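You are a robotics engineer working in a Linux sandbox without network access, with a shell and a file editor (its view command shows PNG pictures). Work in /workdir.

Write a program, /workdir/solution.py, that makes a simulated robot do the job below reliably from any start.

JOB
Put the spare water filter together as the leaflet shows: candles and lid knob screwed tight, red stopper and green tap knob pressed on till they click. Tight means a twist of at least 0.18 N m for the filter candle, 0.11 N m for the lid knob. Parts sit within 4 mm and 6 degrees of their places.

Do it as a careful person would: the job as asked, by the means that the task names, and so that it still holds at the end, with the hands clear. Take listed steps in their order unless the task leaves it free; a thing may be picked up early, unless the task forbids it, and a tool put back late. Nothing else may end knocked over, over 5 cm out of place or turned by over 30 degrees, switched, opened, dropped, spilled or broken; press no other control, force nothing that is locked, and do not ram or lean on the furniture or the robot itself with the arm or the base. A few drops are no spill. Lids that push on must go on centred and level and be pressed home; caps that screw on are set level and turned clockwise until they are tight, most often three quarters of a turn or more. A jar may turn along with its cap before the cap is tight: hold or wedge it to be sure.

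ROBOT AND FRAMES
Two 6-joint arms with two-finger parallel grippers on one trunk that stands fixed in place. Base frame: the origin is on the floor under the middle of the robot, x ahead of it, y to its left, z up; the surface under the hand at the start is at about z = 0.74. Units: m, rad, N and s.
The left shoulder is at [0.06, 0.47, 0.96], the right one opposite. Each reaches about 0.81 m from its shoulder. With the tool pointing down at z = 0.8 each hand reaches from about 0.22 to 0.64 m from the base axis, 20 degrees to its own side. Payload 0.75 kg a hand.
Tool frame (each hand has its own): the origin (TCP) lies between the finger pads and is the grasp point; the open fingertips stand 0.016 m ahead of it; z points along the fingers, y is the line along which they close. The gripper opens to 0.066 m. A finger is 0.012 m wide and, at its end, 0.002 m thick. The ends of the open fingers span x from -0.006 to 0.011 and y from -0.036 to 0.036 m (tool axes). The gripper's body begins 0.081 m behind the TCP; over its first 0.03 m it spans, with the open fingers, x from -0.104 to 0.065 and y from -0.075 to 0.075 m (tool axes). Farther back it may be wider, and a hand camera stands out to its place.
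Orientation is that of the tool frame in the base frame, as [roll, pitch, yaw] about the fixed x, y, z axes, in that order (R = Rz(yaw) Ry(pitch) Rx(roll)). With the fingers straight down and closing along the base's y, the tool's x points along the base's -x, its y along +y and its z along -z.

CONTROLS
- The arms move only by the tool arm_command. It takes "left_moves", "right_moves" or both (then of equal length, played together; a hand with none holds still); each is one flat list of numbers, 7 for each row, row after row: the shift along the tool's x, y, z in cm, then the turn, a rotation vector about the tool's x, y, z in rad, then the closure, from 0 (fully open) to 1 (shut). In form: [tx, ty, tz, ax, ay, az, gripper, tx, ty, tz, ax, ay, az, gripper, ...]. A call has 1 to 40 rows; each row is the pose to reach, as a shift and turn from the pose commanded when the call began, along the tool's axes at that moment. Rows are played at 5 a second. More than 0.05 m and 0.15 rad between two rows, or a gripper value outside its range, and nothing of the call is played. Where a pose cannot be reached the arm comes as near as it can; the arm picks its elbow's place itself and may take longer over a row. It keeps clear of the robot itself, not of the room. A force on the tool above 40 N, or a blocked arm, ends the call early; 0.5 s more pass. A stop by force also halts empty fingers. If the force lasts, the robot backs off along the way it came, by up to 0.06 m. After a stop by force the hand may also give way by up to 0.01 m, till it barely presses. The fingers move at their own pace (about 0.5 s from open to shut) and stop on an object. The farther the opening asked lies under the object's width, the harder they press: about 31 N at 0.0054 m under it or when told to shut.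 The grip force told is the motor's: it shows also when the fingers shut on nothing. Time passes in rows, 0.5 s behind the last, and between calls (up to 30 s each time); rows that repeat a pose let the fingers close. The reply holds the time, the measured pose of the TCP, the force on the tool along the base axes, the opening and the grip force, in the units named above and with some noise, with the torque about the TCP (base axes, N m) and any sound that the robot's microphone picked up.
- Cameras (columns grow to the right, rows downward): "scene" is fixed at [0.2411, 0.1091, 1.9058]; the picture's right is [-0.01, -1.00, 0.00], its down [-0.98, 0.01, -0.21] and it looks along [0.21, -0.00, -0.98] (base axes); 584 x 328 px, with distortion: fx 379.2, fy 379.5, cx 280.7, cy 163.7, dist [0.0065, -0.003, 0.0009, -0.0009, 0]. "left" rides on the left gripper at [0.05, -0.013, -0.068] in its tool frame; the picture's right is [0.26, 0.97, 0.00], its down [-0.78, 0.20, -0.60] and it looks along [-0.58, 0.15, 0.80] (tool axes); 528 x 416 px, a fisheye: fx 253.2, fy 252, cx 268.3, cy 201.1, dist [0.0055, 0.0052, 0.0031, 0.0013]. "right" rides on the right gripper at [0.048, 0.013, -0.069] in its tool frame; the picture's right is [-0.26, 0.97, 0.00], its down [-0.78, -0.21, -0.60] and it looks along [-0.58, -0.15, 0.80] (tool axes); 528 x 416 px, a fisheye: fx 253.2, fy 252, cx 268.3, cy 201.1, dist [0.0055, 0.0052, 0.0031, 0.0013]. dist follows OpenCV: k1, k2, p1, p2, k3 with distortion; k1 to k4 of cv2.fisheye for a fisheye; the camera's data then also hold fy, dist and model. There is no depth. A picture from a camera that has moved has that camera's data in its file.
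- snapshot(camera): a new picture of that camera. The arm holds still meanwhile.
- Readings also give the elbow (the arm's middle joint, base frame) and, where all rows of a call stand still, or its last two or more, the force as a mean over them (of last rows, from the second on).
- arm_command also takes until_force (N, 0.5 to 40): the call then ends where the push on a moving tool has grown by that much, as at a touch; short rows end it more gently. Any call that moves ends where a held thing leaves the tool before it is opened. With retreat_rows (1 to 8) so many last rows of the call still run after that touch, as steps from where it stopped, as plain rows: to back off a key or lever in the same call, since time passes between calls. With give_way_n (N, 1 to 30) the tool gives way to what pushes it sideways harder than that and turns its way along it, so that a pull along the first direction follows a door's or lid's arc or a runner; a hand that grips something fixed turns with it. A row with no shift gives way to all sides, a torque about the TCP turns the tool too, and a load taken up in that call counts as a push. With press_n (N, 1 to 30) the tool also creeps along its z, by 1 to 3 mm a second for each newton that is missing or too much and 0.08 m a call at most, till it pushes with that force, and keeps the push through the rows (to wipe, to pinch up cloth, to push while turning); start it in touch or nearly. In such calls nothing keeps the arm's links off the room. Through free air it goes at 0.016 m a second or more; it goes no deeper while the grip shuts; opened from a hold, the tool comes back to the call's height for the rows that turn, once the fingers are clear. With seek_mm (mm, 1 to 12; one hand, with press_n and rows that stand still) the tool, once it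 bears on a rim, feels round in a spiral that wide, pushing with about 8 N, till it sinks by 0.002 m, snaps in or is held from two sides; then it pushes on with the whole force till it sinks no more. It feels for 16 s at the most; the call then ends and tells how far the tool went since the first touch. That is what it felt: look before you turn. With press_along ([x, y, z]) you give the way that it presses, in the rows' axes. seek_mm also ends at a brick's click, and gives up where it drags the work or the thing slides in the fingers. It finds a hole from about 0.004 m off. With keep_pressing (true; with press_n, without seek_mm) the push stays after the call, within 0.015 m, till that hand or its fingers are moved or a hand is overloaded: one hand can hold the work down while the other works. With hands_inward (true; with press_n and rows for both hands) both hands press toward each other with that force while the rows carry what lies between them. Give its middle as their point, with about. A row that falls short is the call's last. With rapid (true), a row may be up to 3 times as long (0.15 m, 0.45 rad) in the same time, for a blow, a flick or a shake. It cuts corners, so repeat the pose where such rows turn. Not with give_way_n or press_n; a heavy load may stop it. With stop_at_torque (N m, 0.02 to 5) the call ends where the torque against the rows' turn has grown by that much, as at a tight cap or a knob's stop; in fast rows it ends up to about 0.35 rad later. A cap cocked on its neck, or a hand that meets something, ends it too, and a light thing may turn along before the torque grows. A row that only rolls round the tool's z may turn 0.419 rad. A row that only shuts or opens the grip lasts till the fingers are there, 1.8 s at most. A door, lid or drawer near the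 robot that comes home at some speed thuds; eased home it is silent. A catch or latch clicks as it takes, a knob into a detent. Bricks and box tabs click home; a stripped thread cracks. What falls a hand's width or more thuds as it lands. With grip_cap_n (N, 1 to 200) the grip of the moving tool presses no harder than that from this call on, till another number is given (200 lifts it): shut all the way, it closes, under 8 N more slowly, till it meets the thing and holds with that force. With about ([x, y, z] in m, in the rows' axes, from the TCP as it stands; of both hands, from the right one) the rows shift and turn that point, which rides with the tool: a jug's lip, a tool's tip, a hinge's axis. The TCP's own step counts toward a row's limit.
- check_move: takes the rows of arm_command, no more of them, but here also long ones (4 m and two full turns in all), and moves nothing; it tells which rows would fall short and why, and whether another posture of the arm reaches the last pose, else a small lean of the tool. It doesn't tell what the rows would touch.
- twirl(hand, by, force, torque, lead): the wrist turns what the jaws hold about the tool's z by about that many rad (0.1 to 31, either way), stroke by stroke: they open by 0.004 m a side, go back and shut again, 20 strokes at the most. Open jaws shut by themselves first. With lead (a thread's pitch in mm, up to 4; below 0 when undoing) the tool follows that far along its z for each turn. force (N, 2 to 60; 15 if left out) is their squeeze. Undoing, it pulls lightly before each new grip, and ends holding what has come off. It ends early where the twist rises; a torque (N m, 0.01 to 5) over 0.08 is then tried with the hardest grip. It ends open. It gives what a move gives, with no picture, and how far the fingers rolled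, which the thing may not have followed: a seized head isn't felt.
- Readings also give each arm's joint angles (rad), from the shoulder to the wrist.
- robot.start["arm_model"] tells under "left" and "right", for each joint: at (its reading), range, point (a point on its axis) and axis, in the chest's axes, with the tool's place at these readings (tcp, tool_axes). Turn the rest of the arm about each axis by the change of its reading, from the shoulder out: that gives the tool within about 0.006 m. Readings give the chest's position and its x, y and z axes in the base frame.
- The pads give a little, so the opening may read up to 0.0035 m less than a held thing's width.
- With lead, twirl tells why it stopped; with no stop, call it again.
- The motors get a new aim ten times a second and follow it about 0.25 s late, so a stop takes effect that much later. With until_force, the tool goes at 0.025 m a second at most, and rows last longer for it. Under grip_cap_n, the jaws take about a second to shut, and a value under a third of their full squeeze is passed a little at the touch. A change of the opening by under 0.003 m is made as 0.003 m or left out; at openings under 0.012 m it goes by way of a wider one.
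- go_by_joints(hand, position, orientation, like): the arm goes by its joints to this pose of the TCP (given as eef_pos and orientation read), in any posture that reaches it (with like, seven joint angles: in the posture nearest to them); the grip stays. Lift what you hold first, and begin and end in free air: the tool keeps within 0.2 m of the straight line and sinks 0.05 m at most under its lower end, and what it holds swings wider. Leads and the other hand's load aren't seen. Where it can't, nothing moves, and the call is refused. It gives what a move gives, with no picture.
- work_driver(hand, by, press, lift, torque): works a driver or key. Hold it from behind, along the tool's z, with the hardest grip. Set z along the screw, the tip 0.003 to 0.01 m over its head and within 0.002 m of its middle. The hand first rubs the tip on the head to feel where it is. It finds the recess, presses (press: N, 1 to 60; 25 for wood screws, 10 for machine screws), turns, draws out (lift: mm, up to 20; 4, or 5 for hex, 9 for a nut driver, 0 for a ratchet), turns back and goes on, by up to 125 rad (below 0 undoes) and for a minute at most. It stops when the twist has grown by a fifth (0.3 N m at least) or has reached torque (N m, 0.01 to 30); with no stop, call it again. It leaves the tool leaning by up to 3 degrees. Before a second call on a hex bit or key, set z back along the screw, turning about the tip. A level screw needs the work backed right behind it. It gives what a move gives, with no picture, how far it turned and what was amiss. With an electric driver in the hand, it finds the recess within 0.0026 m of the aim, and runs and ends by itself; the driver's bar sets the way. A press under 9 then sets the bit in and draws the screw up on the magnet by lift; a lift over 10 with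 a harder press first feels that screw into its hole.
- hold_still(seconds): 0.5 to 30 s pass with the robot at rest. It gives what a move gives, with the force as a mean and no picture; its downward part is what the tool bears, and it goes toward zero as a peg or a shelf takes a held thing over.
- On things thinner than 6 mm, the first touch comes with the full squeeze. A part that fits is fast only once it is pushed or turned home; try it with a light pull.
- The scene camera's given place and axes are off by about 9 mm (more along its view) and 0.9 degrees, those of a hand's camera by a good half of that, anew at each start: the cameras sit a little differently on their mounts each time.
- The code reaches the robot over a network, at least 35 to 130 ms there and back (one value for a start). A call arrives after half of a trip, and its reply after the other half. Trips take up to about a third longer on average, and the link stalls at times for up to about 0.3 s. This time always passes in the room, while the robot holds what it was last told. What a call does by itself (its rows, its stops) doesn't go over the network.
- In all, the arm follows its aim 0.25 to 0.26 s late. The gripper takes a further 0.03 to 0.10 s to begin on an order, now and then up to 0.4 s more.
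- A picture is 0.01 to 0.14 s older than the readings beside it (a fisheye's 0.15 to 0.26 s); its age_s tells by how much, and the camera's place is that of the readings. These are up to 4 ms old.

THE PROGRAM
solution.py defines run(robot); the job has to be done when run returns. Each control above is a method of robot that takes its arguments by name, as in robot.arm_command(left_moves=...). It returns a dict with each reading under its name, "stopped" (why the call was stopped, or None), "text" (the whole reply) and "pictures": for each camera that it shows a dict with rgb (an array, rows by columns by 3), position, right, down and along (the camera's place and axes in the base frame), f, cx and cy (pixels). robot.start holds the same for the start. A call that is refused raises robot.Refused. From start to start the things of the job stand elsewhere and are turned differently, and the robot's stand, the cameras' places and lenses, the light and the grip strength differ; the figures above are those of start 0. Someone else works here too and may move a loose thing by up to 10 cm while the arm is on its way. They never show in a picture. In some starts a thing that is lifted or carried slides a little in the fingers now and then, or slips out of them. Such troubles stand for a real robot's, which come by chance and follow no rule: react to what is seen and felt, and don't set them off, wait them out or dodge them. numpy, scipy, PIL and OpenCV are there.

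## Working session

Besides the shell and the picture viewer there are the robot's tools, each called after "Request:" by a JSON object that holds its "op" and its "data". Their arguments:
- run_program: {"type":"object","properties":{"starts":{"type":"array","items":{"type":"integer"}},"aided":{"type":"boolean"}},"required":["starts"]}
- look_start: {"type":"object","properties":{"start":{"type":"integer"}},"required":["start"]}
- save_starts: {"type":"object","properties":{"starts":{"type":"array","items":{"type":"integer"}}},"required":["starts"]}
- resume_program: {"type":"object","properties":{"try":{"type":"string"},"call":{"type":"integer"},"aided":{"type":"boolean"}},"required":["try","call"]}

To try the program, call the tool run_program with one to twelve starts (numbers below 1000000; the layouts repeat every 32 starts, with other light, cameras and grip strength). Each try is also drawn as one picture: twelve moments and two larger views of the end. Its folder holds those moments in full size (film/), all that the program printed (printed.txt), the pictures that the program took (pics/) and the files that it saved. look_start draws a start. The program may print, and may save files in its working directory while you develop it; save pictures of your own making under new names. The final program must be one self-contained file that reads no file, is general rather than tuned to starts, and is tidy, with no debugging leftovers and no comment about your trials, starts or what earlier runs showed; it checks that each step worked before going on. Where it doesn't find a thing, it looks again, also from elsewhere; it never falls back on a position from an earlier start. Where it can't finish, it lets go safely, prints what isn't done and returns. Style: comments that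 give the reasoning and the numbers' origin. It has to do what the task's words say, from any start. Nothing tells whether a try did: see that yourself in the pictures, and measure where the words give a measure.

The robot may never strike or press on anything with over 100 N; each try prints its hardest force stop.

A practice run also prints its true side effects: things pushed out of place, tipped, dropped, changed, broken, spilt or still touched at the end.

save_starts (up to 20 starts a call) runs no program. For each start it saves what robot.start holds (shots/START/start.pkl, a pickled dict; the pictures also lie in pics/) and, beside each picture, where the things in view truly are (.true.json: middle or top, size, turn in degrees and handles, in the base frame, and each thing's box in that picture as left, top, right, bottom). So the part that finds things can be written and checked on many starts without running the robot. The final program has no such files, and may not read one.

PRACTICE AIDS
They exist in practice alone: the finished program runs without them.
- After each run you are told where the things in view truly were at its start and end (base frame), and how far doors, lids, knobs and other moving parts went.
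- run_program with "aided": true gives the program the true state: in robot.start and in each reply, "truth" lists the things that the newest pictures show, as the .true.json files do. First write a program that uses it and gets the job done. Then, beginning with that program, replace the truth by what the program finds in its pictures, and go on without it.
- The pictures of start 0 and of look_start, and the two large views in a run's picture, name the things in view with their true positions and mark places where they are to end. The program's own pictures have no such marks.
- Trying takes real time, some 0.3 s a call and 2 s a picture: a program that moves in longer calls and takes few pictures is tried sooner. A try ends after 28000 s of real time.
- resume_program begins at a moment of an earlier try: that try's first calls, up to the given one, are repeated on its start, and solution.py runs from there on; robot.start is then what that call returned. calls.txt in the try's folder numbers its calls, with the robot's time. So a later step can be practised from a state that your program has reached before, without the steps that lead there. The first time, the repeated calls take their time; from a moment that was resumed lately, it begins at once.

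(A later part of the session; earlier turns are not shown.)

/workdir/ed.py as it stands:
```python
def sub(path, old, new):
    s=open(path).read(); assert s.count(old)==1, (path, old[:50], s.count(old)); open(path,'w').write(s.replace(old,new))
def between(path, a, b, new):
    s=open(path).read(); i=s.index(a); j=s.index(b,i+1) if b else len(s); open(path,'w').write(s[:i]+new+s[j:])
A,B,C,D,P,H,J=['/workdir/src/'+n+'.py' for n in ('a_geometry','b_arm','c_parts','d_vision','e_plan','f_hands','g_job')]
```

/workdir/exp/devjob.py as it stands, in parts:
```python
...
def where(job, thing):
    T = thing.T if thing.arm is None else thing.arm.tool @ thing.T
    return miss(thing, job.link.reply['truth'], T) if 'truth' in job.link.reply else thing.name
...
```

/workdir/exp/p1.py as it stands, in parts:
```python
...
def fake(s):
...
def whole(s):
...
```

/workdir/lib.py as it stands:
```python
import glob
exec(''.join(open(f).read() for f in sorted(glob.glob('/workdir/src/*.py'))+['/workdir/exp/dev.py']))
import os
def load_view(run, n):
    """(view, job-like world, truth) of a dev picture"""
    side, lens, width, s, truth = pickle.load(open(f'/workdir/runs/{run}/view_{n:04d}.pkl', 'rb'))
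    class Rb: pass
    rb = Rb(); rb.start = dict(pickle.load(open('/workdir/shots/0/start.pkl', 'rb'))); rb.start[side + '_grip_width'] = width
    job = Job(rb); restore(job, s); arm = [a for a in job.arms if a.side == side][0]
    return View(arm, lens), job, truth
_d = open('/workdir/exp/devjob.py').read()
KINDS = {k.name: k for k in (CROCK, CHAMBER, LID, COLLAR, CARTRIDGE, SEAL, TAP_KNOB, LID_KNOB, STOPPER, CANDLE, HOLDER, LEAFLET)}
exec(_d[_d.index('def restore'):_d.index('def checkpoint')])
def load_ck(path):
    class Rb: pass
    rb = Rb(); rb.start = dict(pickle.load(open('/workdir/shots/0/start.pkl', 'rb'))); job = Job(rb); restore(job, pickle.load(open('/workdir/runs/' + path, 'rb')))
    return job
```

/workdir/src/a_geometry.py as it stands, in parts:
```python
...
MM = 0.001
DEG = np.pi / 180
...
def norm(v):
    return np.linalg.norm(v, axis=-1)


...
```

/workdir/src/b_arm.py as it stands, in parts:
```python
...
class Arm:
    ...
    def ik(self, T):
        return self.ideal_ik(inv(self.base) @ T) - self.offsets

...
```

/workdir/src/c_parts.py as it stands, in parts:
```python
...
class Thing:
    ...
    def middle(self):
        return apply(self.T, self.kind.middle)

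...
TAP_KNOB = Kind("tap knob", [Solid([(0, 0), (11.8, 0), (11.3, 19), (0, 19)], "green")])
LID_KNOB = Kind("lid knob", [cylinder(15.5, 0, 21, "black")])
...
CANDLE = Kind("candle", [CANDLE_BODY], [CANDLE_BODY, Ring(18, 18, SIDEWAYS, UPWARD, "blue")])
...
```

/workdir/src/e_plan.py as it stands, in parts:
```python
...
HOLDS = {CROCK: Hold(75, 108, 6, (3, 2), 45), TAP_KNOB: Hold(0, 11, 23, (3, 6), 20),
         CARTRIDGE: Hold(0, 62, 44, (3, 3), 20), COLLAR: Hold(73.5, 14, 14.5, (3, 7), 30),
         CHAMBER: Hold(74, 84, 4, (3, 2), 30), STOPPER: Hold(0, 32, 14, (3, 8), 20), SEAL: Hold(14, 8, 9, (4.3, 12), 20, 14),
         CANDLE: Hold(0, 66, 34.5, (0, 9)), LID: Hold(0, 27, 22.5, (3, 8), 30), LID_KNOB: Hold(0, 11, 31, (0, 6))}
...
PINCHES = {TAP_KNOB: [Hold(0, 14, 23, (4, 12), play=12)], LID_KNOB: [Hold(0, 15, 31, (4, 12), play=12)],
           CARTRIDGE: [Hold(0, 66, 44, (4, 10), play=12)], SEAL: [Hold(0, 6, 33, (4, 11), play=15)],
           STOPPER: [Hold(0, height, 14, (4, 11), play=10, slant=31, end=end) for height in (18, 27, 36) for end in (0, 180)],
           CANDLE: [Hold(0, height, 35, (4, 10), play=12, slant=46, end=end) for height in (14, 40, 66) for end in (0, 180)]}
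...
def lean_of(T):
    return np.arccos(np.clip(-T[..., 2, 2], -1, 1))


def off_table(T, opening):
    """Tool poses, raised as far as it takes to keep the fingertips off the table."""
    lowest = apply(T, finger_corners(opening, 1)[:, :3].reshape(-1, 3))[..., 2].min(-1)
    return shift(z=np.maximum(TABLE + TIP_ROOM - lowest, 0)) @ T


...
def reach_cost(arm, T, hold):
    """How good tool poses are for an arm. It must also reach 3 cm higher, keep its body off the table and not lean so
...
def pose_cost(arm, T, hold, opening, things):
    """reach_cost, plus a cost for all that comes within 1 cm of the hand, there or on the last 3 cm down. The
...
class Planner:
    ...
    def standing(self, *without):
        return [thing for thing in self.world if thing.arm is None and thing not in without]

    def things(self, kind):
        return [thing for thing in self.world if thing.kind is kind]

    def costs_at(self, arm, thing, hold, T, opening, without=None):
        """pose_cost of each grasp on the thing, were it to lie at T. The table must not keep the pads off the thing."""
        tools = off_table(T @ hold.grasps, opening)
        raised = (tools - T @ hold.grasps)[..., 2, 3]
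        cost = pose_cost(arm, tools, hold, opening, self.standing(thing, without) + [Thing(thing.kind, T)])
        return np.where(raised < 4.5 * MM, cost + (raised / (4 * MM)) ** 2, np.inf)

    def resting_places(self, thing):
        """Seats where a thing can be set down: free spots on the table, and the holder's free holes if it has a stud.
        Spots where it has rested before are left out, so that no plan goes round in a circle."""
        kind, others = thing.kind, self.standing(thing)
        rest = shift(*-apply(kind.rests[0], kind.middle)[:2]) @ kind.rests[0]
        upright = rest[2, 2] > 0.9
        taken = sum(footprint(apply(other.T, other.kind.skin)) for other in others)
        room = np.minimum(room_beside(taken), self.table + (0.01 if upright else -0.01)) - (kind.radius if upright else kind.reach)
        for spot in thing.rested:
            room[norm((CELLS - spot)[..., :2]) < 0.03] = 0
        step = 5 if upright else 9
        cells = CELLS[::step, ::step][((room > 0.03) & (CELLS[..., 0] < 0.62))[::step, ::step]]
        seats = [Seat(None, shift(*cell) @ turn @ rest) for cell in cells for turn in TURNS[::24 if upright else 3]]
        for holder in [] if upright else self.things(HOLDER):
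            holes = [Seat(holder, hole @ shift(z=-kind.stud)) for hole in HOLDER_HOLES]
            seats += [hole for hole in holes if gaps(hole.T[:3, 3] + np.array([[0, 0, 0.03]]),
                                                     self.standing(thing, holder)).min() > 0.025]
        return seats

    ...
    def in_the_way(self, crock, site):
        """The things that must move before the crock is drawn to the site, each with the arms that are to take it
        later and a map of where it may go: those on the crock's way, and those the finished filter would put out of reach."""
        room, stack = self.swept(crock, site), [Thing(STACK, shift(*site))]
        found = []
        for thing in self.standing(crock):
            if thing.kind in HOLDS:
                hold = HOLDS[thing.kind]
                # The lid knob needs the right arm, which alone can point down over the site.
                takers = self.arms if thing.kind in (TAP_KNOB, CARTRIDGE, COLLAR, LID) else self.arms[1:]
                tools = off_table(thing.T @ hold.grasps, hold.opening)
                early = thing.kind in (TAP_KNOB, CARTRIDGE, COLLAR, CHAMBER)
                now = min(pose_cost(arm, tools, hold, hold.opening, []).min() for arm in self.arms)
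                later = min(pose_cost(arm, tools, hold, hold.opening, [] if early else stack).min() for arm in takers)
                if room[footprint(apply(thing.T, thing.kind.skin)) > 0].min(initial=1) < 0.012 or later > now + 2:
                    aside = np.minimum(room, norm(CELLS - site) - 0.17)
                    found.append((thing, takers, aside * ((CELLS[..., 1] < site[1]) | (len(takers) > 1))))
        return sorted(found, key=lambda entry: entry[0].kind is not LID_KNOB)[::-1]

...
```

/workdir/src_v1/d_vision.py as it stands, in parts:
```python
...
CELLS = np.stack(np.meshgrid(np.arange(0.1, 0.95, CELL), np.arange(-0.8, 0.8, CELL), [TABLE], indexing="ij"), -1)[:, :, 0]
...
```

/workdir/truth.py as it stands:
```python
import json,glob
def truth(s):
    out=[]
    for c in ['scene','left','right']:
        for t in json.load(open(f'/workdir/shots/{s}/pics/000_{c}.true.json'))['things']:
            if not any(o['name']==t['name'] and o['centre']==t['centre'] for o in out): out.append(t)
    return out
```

```bash
cd /workdir; cat exp/p1.py; echo ------; cat exp/p4.py; echo -----; cat exp/e11.py; echo -----; cat exp/e13.py; cut -c1-260 v/o.txt
```

```text
exec(open('lib.py').read()); import time,sys,os,traceback
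from truth import truth
def fake(s):
    class Rb: pass
    rb=Rb(); rb.start=pickle.load(open(f'shots/{s}/start.pkl','rb')); link=Link(rb)
    class FA(Arm):
        q=property(lambda self:self._q if hasattr(self,'_q') else PARK); width=property(lambda self:getattr(self,'_w',0.066))
    P=Planner([FA(link,'left'),FA(link,'right')]); tt=truth(s)
    for t in tt:
        if t['name'] not in NAMES: continue
        th=from_truth(t)
        if th.kind in (CANDLE,STOPPER):
            r=th.kind.rests[0]; th.T=shift(*t['centre'][:2],TABLE)@spin('z',t['yaw']*DEG+np.pi/2)@shift(*-apply(r,th.kind.middle)[:2])@r
        P.world.append(th)
    hx=P.things(HOLDER)[0].T[0,3]; edge=min([0.19,0.24,0.29],key=lambda e:abs(hx-0.13-e))
    if s in (9,23): edge={9:0.19,23:0.24}[s]
    hy=P.things(HOLDER)[0].T[1,3] if s!=23 else -0.385; P.table=np.maximum(np.minimum(CELLS[...,0]-edge,0.65-abs(CELLS[...,1]-hy-0.337)),0)
    return P
def go(P,arm,T,log):
    for o in P.arms:
        if o is not arm: o._q=PARK
    up,ac,dn=P.route(arm,T); arm._q=arm.ik(T)
    if len(ac)>1: log.append('via')
def carry_out(P,thing0,log,seat=None,**k):
    for n in range(7):
        m=P.next_move(thing0,seat,**k); thing=m.thing
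        arm,tool,target,hold=m.arm,m.tool,m.target,m.hold; arm._w=hold.opening; thing.hold=hold
        go(P,arm,shift(z=0.05)@tool if np.isfinite(arm.strain(arm.ik(shift(z=0.05)@tool))) else shift(z=0.03)@tool,log); arm._q=arm.ik(tool); arm._w=hold.width
        thing.T=inv(tool)@thing.T; thing.arm=arm; arm.held=thing
        t2=P.seating_turn(arm,target); T=t2.T@inv(thing.T); go(P,arm,shift(z=0.025)@T,log); arm._q=arm.ik(T)
        thing.T=t2.T; thing.arm=None; arm.held=None; arm._w=hold.release; thing.carrier=target.carrier; thing.fitted=target is seat; thing.rested.append(thing.middle)
        log.append(f"{thing.name[:5] if n==0 or thing is not thing0 else ''}{'*' if hold is not HOLDS[thing.kind] else ''}{arm.side[0].upper()}{lean_of(tool)/DEG:.0f}>{lean_of(T)/DEG:.0f}"+('' if target is seat else 'H' if target.carrier else '(%.2f,%.2f)'%tuple(thing.middle[:2]))+(f'c{m.cost:.0f}' if m.cost>15 else ''))
        if target is seat or seat is None: return
    raise Trouble('loop')
def whole(s):
    global P
    P=fake(s); log=[]; t0=time.time(); one=lambda k:P.things(k)[0]
    try:
        crock=one(CROCK); site=P.choose_site(crock); log.append('site(%.2f,%.2f|%.2f,%.2f)'%(*site[:2],*[norm((site-a.shoulder)[:2]) for a in P.arms])); room=P.swept(crock,site)
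        for n in range(14):
            w=P.in_the_way(crock,site)
            if not w: break
            carry_out(P,w[0][0],log,takers=w[0][1],keep_clear=w[0][2])
        for n in range(4):
            if norm((crock.T[:3,3]-site)[:2])<0.005: break
            arm,tool,leg=P.drag_leg(crock,site); crock.T=shift(*leg)@crock.T; log.append(f'drag{arm.side[0]}{lean_of(tool)/DEG:.0f}:{norm(leg):.2f}')
        ch=one(CHAMBER)
        for t,seat in [(one(TAP_KNOB),Seat(crock,PEG)),*[(t,Seat(crock,shift(z=.022))) for t in P.things(CARTRIDGE)],(one(COLLAR),Seat(crock,shift(z=.112))),(ch,Seat(crock,shift(z=.1217),True)),
            (one(STOPPER),Seat(ch,STOPPER_HOLE@shift(z=-.006))),*[(t,Seat(ch,k@shift(z=-.0025))) for t,k in zip(P.things(SEAL),SOCKETS)],*[(t,Seat(ch,k@shift(z=-.001))) for t,k in zip(P.things(CANDLE),SOCKETS)],
            (one(LID),Seat(ch,shift(z=.087))),*[(t,Seat(one(LID),shift(z=.034))) for t in P.things(LID_KNOB)]]:
            carry_out(P,t,log,seat)
    except Exception as e: log.append(f'!!! {type(e).__name__} {e} '+traceback.format_exc().split('\n')[-4][-60:])
    print(s,f'{time.time()-t0:.0f}s',' '.join(log),flush=True)
for s in map(int,sys.argv[1:]): whole(s)
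------
import sys; sys.argv=sys.argv[:1]
exec(open('exp/p1.py').read())
for s,kind in ((17,TAP_KNOB),(15,TAP_KNOB),(18,CANDLE),(20,CANDLE)):
    P=fake(s); a=P.arms[1]; t=max(P.things(kind),key=lambda t:norm(t.middle-a.shoulder))
    print(s,t.middle,np.degrees(np.arctan2(*(t.middle-a.shoulder)[1::-1])),'axis',np.degrees(np.arctan2(t.T[1,2],t.T[0,2])))
    for h in [HOLDS[kind]]+PINCHES[kind]:
        T=off_table(t.T@h.grasps,h.opening); raised=(T-t.T@h.grasps)[...,2,3]
        ok=(abs(T[...,2,1])<np.sin(h.slant))&(T[...,2,0]>-.75)&(apply(T,BODY_CORNERS)[...,2].min(-1)>TABLE+.008)&(raised<.0045)
        q=a.ik(T[ok]); w=norm(T[ok][:,:3,3]-HAND*T[ok][:,:3,2]-a.shoulder); k=w.argmin()
        print('  ',w[k].round(3),q[k].round(2),round(lean_of(T[ok][k])/DEG),reach_cost(a,T,h).min().round(1),pose_cost(a,T,h,h.opening,[t]).min().round(1),P.costs_at(a,t,h,t.T,h.opening).min().round(1))
-----
def stack_log(job):
    tt = job.link.reply['truth']; c = truth_of(CROCK, tt)
    if not c: return log('   no crock in truth')
    C = from_truth(c[0]).T; C[2, 3] = TABLE
    log('   STACK crock', C[:3, 3], c[0]['yaw'], c[0]['tilt'], *[f"| {t['name']} {(apply(inv(C), t['centre']) / MM).round(1)} yaw {t['yaw']} tilt {t['tilt']}" for t in tt if t['name'] in NAMES and t is not c[0] and norm((t['centre'] - C[:3, 3])[:2]) < 0.125 and t['centre'][2] > 0.775])
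_spring = Arm.spring
def spring(self, f):
    log('     spring', f, self.tool[:3, 3] * 1000, self.reading('wrist_force'), self.reading('torque'), f'w {self.width * 1000:.1f}'); return _spring(self, f)
Arm.spring = spring
def fetch(job, thing, seat, height=0.03):
    while True:
        arm, tool, target = job.next_move(thing, seat)
        if target is seat:
            views = job.views_of(apply(seat.T, [0, 0, 0.01]), 2, 0.13, [arm]); job.sighted(seat.carrier, views); stack_log(job)
            job.take(arm, thing, tool); return arm, job.bring(arm, seat, height)
        job.take(arm, thing, tool); job.set_down(arm, target)
def leave(job, arm, seat):
    thing = arm.held; log('   height', (arm.tool @ thing.T)[2, 3] - seat.T[2, 3]); stack_log(job)
    arm.follow([arm.q + arm.sag], 0.01); job.let_go(arm); thing.T = seat.T; thing.fitted = True
    arm.glide(job.above(arm, arm.tool, 0.03)); job.look(arm); stack_log(job)
def s_drawn(job): job.draw_crock(); job.one(CROCK).fitted = True
def s_tap(job):
    knob = job.one(TAP_KNOB); arm, seat = fetch(job, knob, Seat(job.one(CROCK), PEG @ shift(z=0.002)))
    job.hover(arm, seat, 0.014); job.feel_in(arm, seat, 0.008); log('snap', job.press(arm, 20)); leave(job, arm, seat)
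def plain(job, kind, seat, depth):
    t = [t for t in job.things(kind) if not t.fitted][0]; arm, seat = fetch(job, t, seat, depth + 0.025)
    job.hover(arm, seat, depth + 0.008); stack_log(job); arm.settle(shift(z=depth + 0.003) @ seat.T @ inv(t.T)); arm.trim(t.T[:3, 3], seat.T[:3, 3])
    job.lower(arm, shift(z=-0.006) @ seat.T @ inv(t.T)); return arm, seat
def s_cartridge(job): leave(job, *plain(job, CARTRIDGE, Seat(job.one(CROCK), shift(z=0.007)), 0.02))
def s_collar(job):
    leave(job, *plain(job, COLLAR, Seat(job.one(CROCK), shift(z=0.112)), 0.008)); job.one(COLLAR).T = job.one(CROCK).T @ shift(z=0.112)
def s_chamber(job):
    ch = job.one(CHAMBER); views = job.views_of(apply(ch.T, [0, 0, 0.01]), 2, 0.2); job.sighted(ch, views); log('turn', find_turn(views, ch, job.world)); job.sighted(ch, views)
    leave(job, *plain(job, CHAMBER, Seat(job.one(COLLAR), shift(z=0.0097), True), 0.01))
def s_stopper(job):
    arm, seat = plain(job, STOPPER, Seat(job.one(CHAMBER), STOPPER_HOLE @ shift(z=-0.006)), 0.008); log('snap', job.press(arm, 28)); leave(job, arm, seat)
def s_seal(job, k): leave(job, *plain(job, SEAL, Seat(job.one(CHAMBER), SOCKETS[k] @ shift(z=-0.0025)), 0.008))
def s_candle_set(job, k):
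    arm, seat = plain(job, CANDLE, Seat(job.one(CHAMBER), SOCKETS[k] @ shift(z=-0.001)), 0.012); job.seat = seat; stack_log(job)
STEPS = [('survey', Job.survey), ('cleared', Job.clear_the_way), ('drawn', s_drawn), ('tap', s_tap), ('cartridge', s_cartridge), ('collar', s_collar), ('chamber', s_chamber), ('stopper', s_stopper),
         ('seal0', lambda j: s_seal(j, 0)), ('seal1', lambda j: s_seal(j, 1)), ('candleset', lambda j: s_candle_set(j, 0))]
def run(robot):
    job = begin(robot); names = [n for n, _ in STEPS]
    try:
        for name, step in STEPS[names.index(job.stage) + 1 if job.stage else 0:]:
            step(job); checkpoint(job, name)
    except Exception: log(traceback.format_exc())
-----
def stack_log(job, base=CHAMBER):
    tt = job.link.reply['truth']; c = truth_of(base, tt)
    if not c: return 'no base in truth'
    C = from_truth(c[0]).T
    return f"{(C[:2, 3] / MM).round(0)} {c[0]['yaw']} " + ' '.join(f"| {(apply(inv(C), t['centre']) / MM).round(0)} y{t['yaw'] - c[0]['yaw']:.0f} t{t['tilt']}" for t in tt if t['name'] == 'filter candle' and norm((t['centre'] - C[:3, 3])[:2]) < 0.07)
def show(job, arm, tag=''):
    log(tag, f'q5 {arm.q[5]:.3f} lag {(arm.aim[5] - arm.q[5]) * 7:.3f} T {arm.reading("torque")[2]:.2f} F {arm.reading("wrist_force")} tool {(arm.tool[:3, 3] / MM).round(1)} w {arm.width / MM:.1f}', stack_log(job))
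def run(robot):
    job = begin(robot); arm = job.arms[1]; t0 = time.time(); home = arm.tool
    try:
        for stroke in range(5):
            if stroke:
                arm.relax(); arm.grip(0.040)
                if stroke == 1: arm.glide(shift(z=0.005) @ arm.tool)
                aim = arm.aim.copy(); aim[5] = -2.6; arm.follow([aim]); arm.grip(0); show(job, arm, 'shut')
            push = arm.spring(10); roll = arm.aim[5]
            while roll < 2.5:
                lag = (arm.aim[5] - arm.q[5]) * 7
                aim = arm.ik(shift(z=arm.tool[2, 3] - home[2, 3]) @ home) + arm.sag + push
                if stroke < 3:
                    rows = np.array([aim] * 10); rows[:, 5] = roll + np.arange(0, 10) * min(0.2, (2.7 - roll) / 9); roll = rows[-1, 5]
                    if arm.play(rows, free=False, stop_at_torque=0.15): roll = arm.aim[5]
                else:
                    step = 0.2 if lag < 0.16 else 0.04
                    rows = np.array([aim] * 3); rows[:, 5] = roll + step * np.array([0.5, 1, 1]); roll += step
                    arm.play(rows, free=False)
                show(job, arm)
                if lag > 1.5 or 'crack' in ' '.join(job.link.sounds): raise Trouble('done')
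    except Exception: log(traceback.format_exc())
    log(time.time() - t0)
0 28s  candlR2>2T stopp*R7>7T stoppR7>7T sealR20>20T lid kLT lid kR5>5T dragl20:0.30 tap kR20>20 cartrL10>10 collaL upperR10>10 stoppR7>7T R47>50H R5>5 sealR sealR candlR46>45H R candlR46>45H R lidL20>20 lid kR
1 23s  lid kLT lid kRT dragr0:0.16 tap kR10>10 cartrL10>10 collaL upperR10>10 stopp*R8>8T *R8>8T R7>7T R47>50H R5>5 sealR sealR candlR2>2T R46>45H R candlR2>2T R46>45H R lidL30>30 lid kR
2 20s  candlR2>2T lid kLT lid kRT dragr10:0.22 tap kR5>5 cartrL10>10 collaL upperR stoppR47>50H R5>5 sealR seal*R30>30T R candlR42>50H R candlR46>45H R lidL20>20 lid kR
3 22s  candlR2>2T lid kL5>5T lid kR5>5T dragr0:0.12 tap k*R5>5T R cartrL collaL upperR stoppR7>7T R47>50H R5>5 sealR sealR candlR2>2T R46>45H R candlR42>50H R lidL10>10 lid kR
4 21s  candlR2>2T tap kR5>5T lid kLT lid kR5>5T dragl20:0.22 tap kR5>5 cartrL10>10 collaL upperR stoppR47>50H R5>5 sealR sealR candlR46>45H R candlR46>45H R lidL20>20 lid kR
5 21s  tap kRT lid kLT lid kRT dragr5:0.19 tap kR cartrL10>10 collaL upperR stoppR7>7T R47>50H R5>5 sealR sealR candlR2>2T R46>45H R candlR32>60H R lidL30>30 lid kR
6 38s  lid kLT dragl30:0.21 tap kR cartrL20>20 collaL upperR stoppR7>7T R47>50H R5>5 sealR sealL20>20T R candlR2>2T R46>45H R candlR42>50H R lidL30>30 lid kR
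7 21s  tap kR5>5T lid kLT lid kR5>5T dragr10:0.20 tap kR5>5 cartrL20>20 collaL5>5 upperR20>20 stoppR7>7T R47>50H R5>5 sealR sealR candlR2>2T R46>45H R candlR2>2T R46>45H R lidL30>30 lid kR
8 22s  tap kRT lid kLT lid kR5>5T dragr0:0.19 tap kR cartrL10>10 collaL upperR stopp*R8>9T R48>50H R5>5 sealR sealR candlR42>50H R candlR42>50H R lidR10>10 lid kR
9 22s  candlR2>2T lid kL5>5T dragr0:0.12 tap kR cartrL10>10 collaL upperR10>10 stopp*R17>9T R9>7T R47>50H R5>5 sealR sealR candlR42>50H R candlR2>2T R46>45H R lidL30>30 lid kR
10 47s  lid kLT lid kR5>5T dragr0:0.16 tap kR cartrL collaL upperR20>20 stopp*R8>8T R7>7T R47>50H R5>5 sealR sealR10>10T R candlR2>2T R46>45H R candlR46>45H R lidL10>10 lid kR
11 22s  lid kLT lid kR5>5T dragr0:0.15 tap kR5>5 cartrL20>20 collaL5>5 upperR stoppR7>7T R47>50H R5>5 sealR seal*R30>30T R candlR2>2T R46>45H R candlR46>45H R lidR10>10 lid kR
12 24s  candlR2>2T tap kLT lid kL5>5T lid kR5>5T dragr0:0.21 tap kL5>5T R10>10 cartrL collaL upperR stoppR7>7T R47>50H R5>5 sealR sealR candlR46>45H R candlR2>2T R46>45H R lidL10>10 lid kR
13 22s  candlR2>2T lid kLT lid kRT dragr5:0.20 tap kR5>5 cartrL10>10 collaL upperR stoppR7>7T R47>50H R5>5 sealR seal*R40>40T R candlR46>45H R candlR2>2T R46>45H R lidL30>30 lid kR
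14 18s  lid kLT lid kRT dragr0:0.12 tap kR5>5 cartrL10>10 collaL upperR20>20 stoppR7>7T R47>50H R5>5 sealR sealR candlR46>45H R candlR32>60H R lidL30>30 lid kR
15 9s  candlL2>2T candlL32>32T candlR2>2T candlR2>2T lid kLT lid kRT dragl20:0.21 !!! Trouble no way was found to take the tap knob where it has to go   File "<string>", line 1218, in next_move
16 20s  lid kL5>5T dragr0:0.11 tap kR20>20 cartrL10>10 collaL upperR stopp*R7>7T R7>7T R47>50H R5>5 seal*R30>30T R sealR candlR46>45H R candlR46>45H R lidL30>30 lid kR
17 24s  lid kLT lid kR5>5T dragl20:0.27 upperRT *R45>45T R cartrL5>5 collaL upperR5>5 stoppR7>7T R47>50H R5>5 seal*R35>35T R sealR candlR46>45H R candlR2>2T R46>45H R lidL20>20 lid kR
18 31s  candlR2>2T lid kLT lid kR5>5T dragl20:0.22 tap kL cartrL10>10 collaL upperR stoppR47>50H R5>5 sealR20>20T R sealR candlR42>50H R !!! Trouble no way was found to take the candle where it has to go   File "<string>", line 1218, in next_move
19 19s  tap kL5>5T lid kL5>5T lid kR5>5T dragr0:0.17 tap kL10>10 cartrL collaL upperR stoppR47>50H R5>5 sealR sealR candlR46>45H R candlR32>60H R lidL10>10 lid kR
20 43s  candlR2>2T lid kLT lid kRT dragl20:0.28 tap kR20>20 cartrL10>10 collaL upperR stoppR7>7T R47>50H R5>5 sealR sealR20>20T R candl*R32>29T R2>2T R42>50H R candlR42>50H R lidL30>30 lid kR
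21 20s  candlR2>2T lid kLT lid kRT dragr10:0.20 tap kR cartrL10>10 collaL upperR stoppR47>50H R5>5 sealR sealR candlR42>50H R candlR46>45H R lidL30>30 lid kR
22 24s  lid kL5>5T lid kR5>5T dragl20:0.22 tap kR20>20 cartrL5>5 collaL upperR30>30T R stoppR47>50H R5>5 sealR sealR candlR2>2T R46>45H R candlR2>2T R46>45H R lidL20>20 lid kR
23 17s  lid kLT lid kRT dragr10:0.22 tap kR cartrL5>5 collaL upperR stoppR47>50H R5>5 sealR sealR candlR46>45H R candlR2>2T R46>45H R lidL20>20 lid kR
24 30s  sealRT lid kLT lid kR5>5T dragl30:0.18 tap kR cartrL10>10 collaL upperR stoppR7>7T R47>50H R5>5 sealR sealR candlR32>60H R candl*R15>2T R47>45H R lidL30>30 lid kR
25 24s  candlR2>2T lid kLT lid kRT dragr5:0.21 tap kR cartrL collaL upperR stoppR7>7T R47>50H R5>5 sealR sealR candl*R15>2T R2>2T R47>45H R candlR46>45H R lidL10>10 lid kR
26 40s  lid kLT lid kRT dragr0:0.20 tap kR cartrL10>10 collaL upperR stoppR7>7T R47>50H R5>5 sealR sealR20>20T R candlR42>50H R candlR46>45H R lidL30>30 lid kR
27 21s  lid kL5>5T lid kRT dragr0:0.17 tap kR20>20 cartrL10>10 collaL upperR stoppR7>7T R47>50H R5>5 sealR sealR candlR2>2T R46>45H R candlR42>50H R lidL30>30 lid kR
28 23s  candlR2>2T lid kLT lid kRT dragr0:0.14 tap kR cartrR40>40T R collaL upperR stoppR7>7T R47>50H R5>5 seal*R30>30T R sealR candlR32>60H R candlR2>2T R46>45H R lidL20>20 lid kR
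29 20s  candlR16>17T lid kLT lid kRT dragr0:0.17 tap kR cartrL5>5 collaL upperR stoppR47>50H R5>5 sealR sealR candlR32>60H R candlR46>45H R lidL20>20 lid kR
30 21s  lid kLT lid kR5>5T dragr0:0.09 tap kR30>30T R cartrL5>5 collaL upperR stoppR7>7T R47>50H R5>5 sealR sealR candlR2>2T R46>45H R candlR46>45H R lidL20>20 lid kR
31 22s  lid kL5>5T lid kRT dragl5:0.22 tap kR cartrL collaL upperR10>10 stoppR47>50H R5>5 seal*R30>30T R sealR candlR42>50H R candlR42>50H R lidL10>10 lid kR
```

View /workdir/start0/pics/000_scene.png

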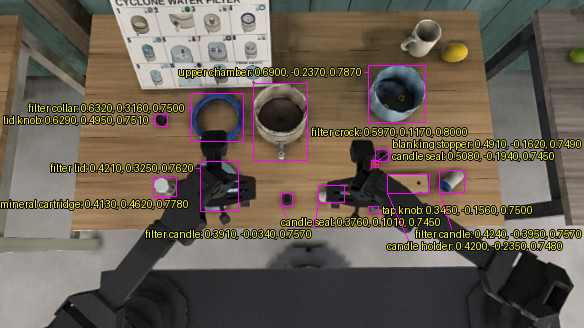

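```bash
cd /workdir; cat > exp/p5.py <<'EOF'
import sys; S=list(map(int,sys.argv[1:])); sys.argv=sys.argv[:1]
exec(open('exp/p1.py').read())
for s,kind in ((15,TAP_KNOB),(18,CANDLE)):
    whole(s)
    a=P.arms[1]; t=max([t for t in P.things(kind) if not t.fitted],key=lambda t:norm(t.middle-a.shoulder))
    print([(o.name,o.middle[:2].round(3).tolist()) for o in P.world])
    print(s,t.middle)
    for h in [HOLDS[kind]]+PINCHES[kind]:
      for a in P.arms:
        T=off_table(t.T@h.grasps,h.opening)
        c0=pose_cost(a,T,h,h.opening,[t]).min()
        if np.isfinite(c0):
            print('  ',a.side,round(c0,1),P.costs_at(a,t,h,t.T,h.opening).min().round(1),[o.name for o in P.standing(t) if not np.isfinite(pose_cost(a,T,h,h.opening,[t,o]).min())])
EOF
OMP_NUM_THREADS=1 python3 exp/p5.py
```

```text
15 9s site(0.35,-0.08|0.62,0.48) candlL2>2(0.53,0.46) candlL32>32(0.42,-0.12) candlR2>2(0.50,-0.33) candlR2>2(0.39,-0.48) lid kL0>0(0.30,0.04) lid kR0>0(0.48,-0.24) dragl20:0.21 !!! Trouble no way was found to take the tap knob where it has to go   File "<string>", line 1218, in next_move
[('crock', [0.322, -0.08]), ('cartridge', [0.628, 0.425]), ('collar', [0.541, 0.292]), ('upper chamber', [0.597, -0.195]), ('lid', [0.358, 0.265]), ('seal', [0.498, -0.473]), ('seal', [0.575, -0.388]), ('tap knob', [0.619, -0.042]), ('stopper', [0.298, -0.386]), ('lid knob', [0.48, -0.24]), ('candle', [0.388, -0.476]), ('candle', [0.496, -0.332]), ('holder', [0.37, -0.285])]
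15 [ 0.6189 -0.042   0.7495]
   right 2.3 inf ['upper chamber']
   right 2.1 inf ['upper chamber']
18 32s site(0.35,-0.08|0.62,0.48) candlR2>2(0.50,-0.37) lid kL0>0(0.34,0.02) lid kR5>5(0.28,-0.28) dragl20:0.22 tap kL0>0 cartrL10>10 collaL0>0 upperR0>0 stoppR47>50H R5>5 sealR20>20(0.60,-0.30) R0>0 sealR0>0 candlR42>50H R0>0 !!! Trouble no way was found to take the candle where it has to go   File "<string>", line 1218, in next_move
[('crock', [0.322, -0.08]), ('cartridge', [0.348, -0.08]), ('collar', [0.348, -0.08]), ('upper chamber', [0.348, -0.08]), ('lid', [0.376, 0.24]), ('seal', [0.336, -0.05]), ('seal', [0.336, -0.11]), ('tap knob', [0.228, -0.08]), ('stopper', [0.384, -0.08]), ('lid knob', [0.28, -0.28]), ('candle', [0.336, -0.05]), ('candle', [0.687, -0.083]), ('holder', [0.37, -0.285])]
18 [ 0.687  -0.083   0.7574]
   right 4.5 inf []
```

```bash
cd /workdir; python3 -c "
import cv2,numpy as np
a=[cv2.resize(cv2.imread(f'shots/{s}/pics/000_scene.png'),None,fx=1.5,fy=1.5) for s in (15,18)]
cv2.imwrite('v/a.png',np.vstack(a))"; cat lib.py
```

```text
import glob
exec(''.join(open(f).read() for f in sorted(glob.glob('/workdir/src/*.py'))+['/workdir/exp/dev.py']))
import os
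def load_view(run, n):
    """(view, job-like world, truth) of a dev picture"""
    side, lens, width, s, truth = pickle.load(open(f'/workdir/runs/{run}/view_{n:04d}.pkl', 'rb'))
    class Rb: pass
    rb = Rb(); rb.start = dict(pickle.load(open('/workdir/shots/0/start.pkl', 'rb'))); rb.start[side + '_grip_width'] = width
    job = Job(rb); restore(job, s); arm = [a for a in job.arms if a.side == side][0]
    return View(arm, lens), job, truth
_d = open('/workdir/exp/devjob.py').read()
KINDS = {k.name: k for k in (CROCK, CHAMBER, LID, COLLAR, CARTRIDGE, SEAL, TAP_KNOB, LID_KNOB, STOPPER, CANDLE, HOLDER, LEAFLET)}
exec(_d[_d.index('def restore'):_d.index('def checkpoint')])
def load_ck(path):
    class Rb: pass
    rb = Rb(); rb.start = dict(pickle.load(open('/workdir/shots/0/start.pkl', 'rb'))); job = Job(rb); restore(job, pickle.load(open('/workdir/runs/' + path, 'rb')))
    return job
```

View /workdir/v/a.png

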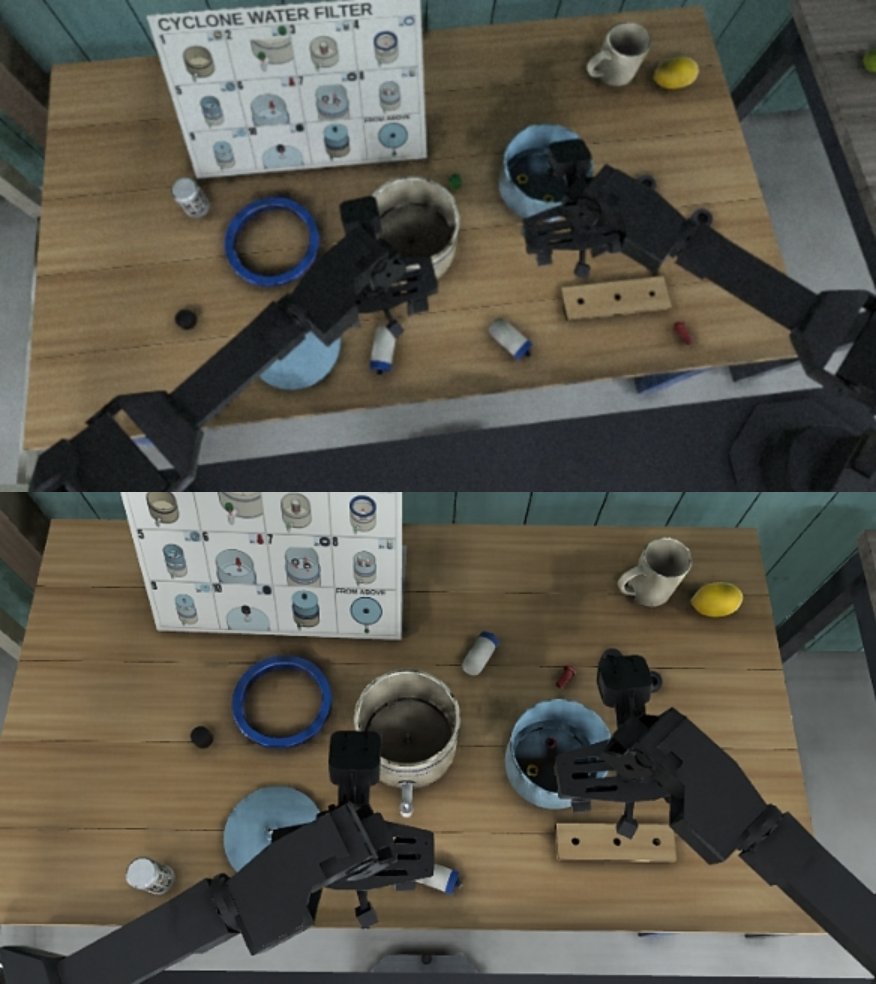

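```bash
cd /workdir; cat > exp/p5.py <<'EOF'
import sys; S=list(map(int,sys.argv[1:])); sys.argv=sys.argv[:1]
exec(open('exp/p1.py').read())
P=fake(18); a=P.arms[1]; t=max(P.things(CANDLE),key=lambda t:norm(t.middle-a.shoulder))
print('axis',np.degrees(np.arctan2(t.T[1,2],t.T[0,2])),'radial',np.degrees(np.arctan2(*(t.middle-a.shoulder)[1::-1])))
for h in PINCHES[CANDLE]:
    T=off_table(t.T@h.grasps,h.opening); raised=(T-t.T@h.grasps)[...,2,3]
    c=pose_cost(a,T,h,h.opening,[t]); r=reach_cost(a,T,h)
    print([(i,j,round(r[i,j],1),round(c[i,j],1),round(raised[i,j]*1000,1),round(lean_of(T[i,j])/DEG),round(np.degrees(np.arcsin(T[i,j,2,1]))),a.ik(T[i,j]).round(2).tolist()) for i,j in zip(*np.nonzero(np.isfinite(r)))])
    print(P.costs_at(a,t,h,t.T,h.opening).min())
EOF
OMP_NUM_THREADS=1 python3 exp/p5.py | sed 's/np.int64//g; s/np.float64//g'
```

```text
axis 154.0 radial 31.683916950892737
[]
inf
[]
inf
[]
inf
[]
inf
[((19), (21), (3.5), (4.5), (5.8), 47, -45, [0.55, 1.14, 0.86, 0.41, 0.34, -2.37]), ((20), (9), (3.5), (4.5), (5.9), 47, 45, [0.54, 1.15, 0.83, 0.42, 0.36, 0.76])]
inf
[]
inf
```

```bash
cd /workdir; python3 - <<'EOF'
from ed import *
sub(P,"return sorted(found, key=lambda entry: entry[0].kind is not LID_KNOB)[::-1]","return sorted(found, key=lambda entry: entry[0].middle[1])  # from the right, which frees the middle for handing over")
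sub(P,"return np.where(raised < 4.5 * MM, cost + (raised / (4 * MM)) ** 2, np.inf)","return np.where(raised < max(4.5 * MM, hold.width / 5), cost + (raised / (4 * MM)) ** 2, np.inf)")
sub(P,"""        cells = CELLS[::step, ::step][((room > 0.03) & (CELLS[..., 0] < 0.62))[::step, ::step]]
""","""        # 3 cm of room lets the fingers in from any side; the big parts are taken by their tops and need less.
        cells = CELLS[::step, ::step][((room > (0.012 if kind.reach > 0.07 else 0.03)) & (CELLS[..., 0] < 0.62))[::step, ::step]]
""")
EOF
OMP_NUM_THREADS=1 python3 exp/p1.py 15 & OMP_NUM_THREADS=1 python3 exp/p1.py 18; wait
```

```text
15 24s site(0.35,-0.08|0.62,0.48) candlR2>2(0.50,-0.33) candlL2>2(0.35,-0.04) candlR2>2(0.39,-0.48) lid kL0>0(0.30,0.04) lid kR0>0(0.48,-0.24) dragl20:0.21 upperR0>0(0.60,-0.26) R35>35(0.54,-0.14) R5>5 cartrL10>10 collaL0>0 upperR0>0 stoppR22>22(0.46,-0.40)c17 R47>50H R5>5 sealR0>0 sealR0>0 candlR42>50H R0>0 candlR46>45H R0>0 lidL30>30 lid kR0>0
18 36s site(0.35,-0.08|0.62,0.48) candlR2>2(0.50,-0.37) lid kL0>0(0.34,0.02) lid kR5>5(0.28,-0.28) dragl20:0.22 tap kL0>0 cartrL10>10 collaL0>0 upperR0>0 stoppR47>50H R5>5 sealR20>20(0.60,-0.30) R0>0 sealR0>0 candlR42>50H R0>0 candl*R47>16(0.57,-0.15) R32>60H R0>0 lidL30>30 lid kR0>0
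```

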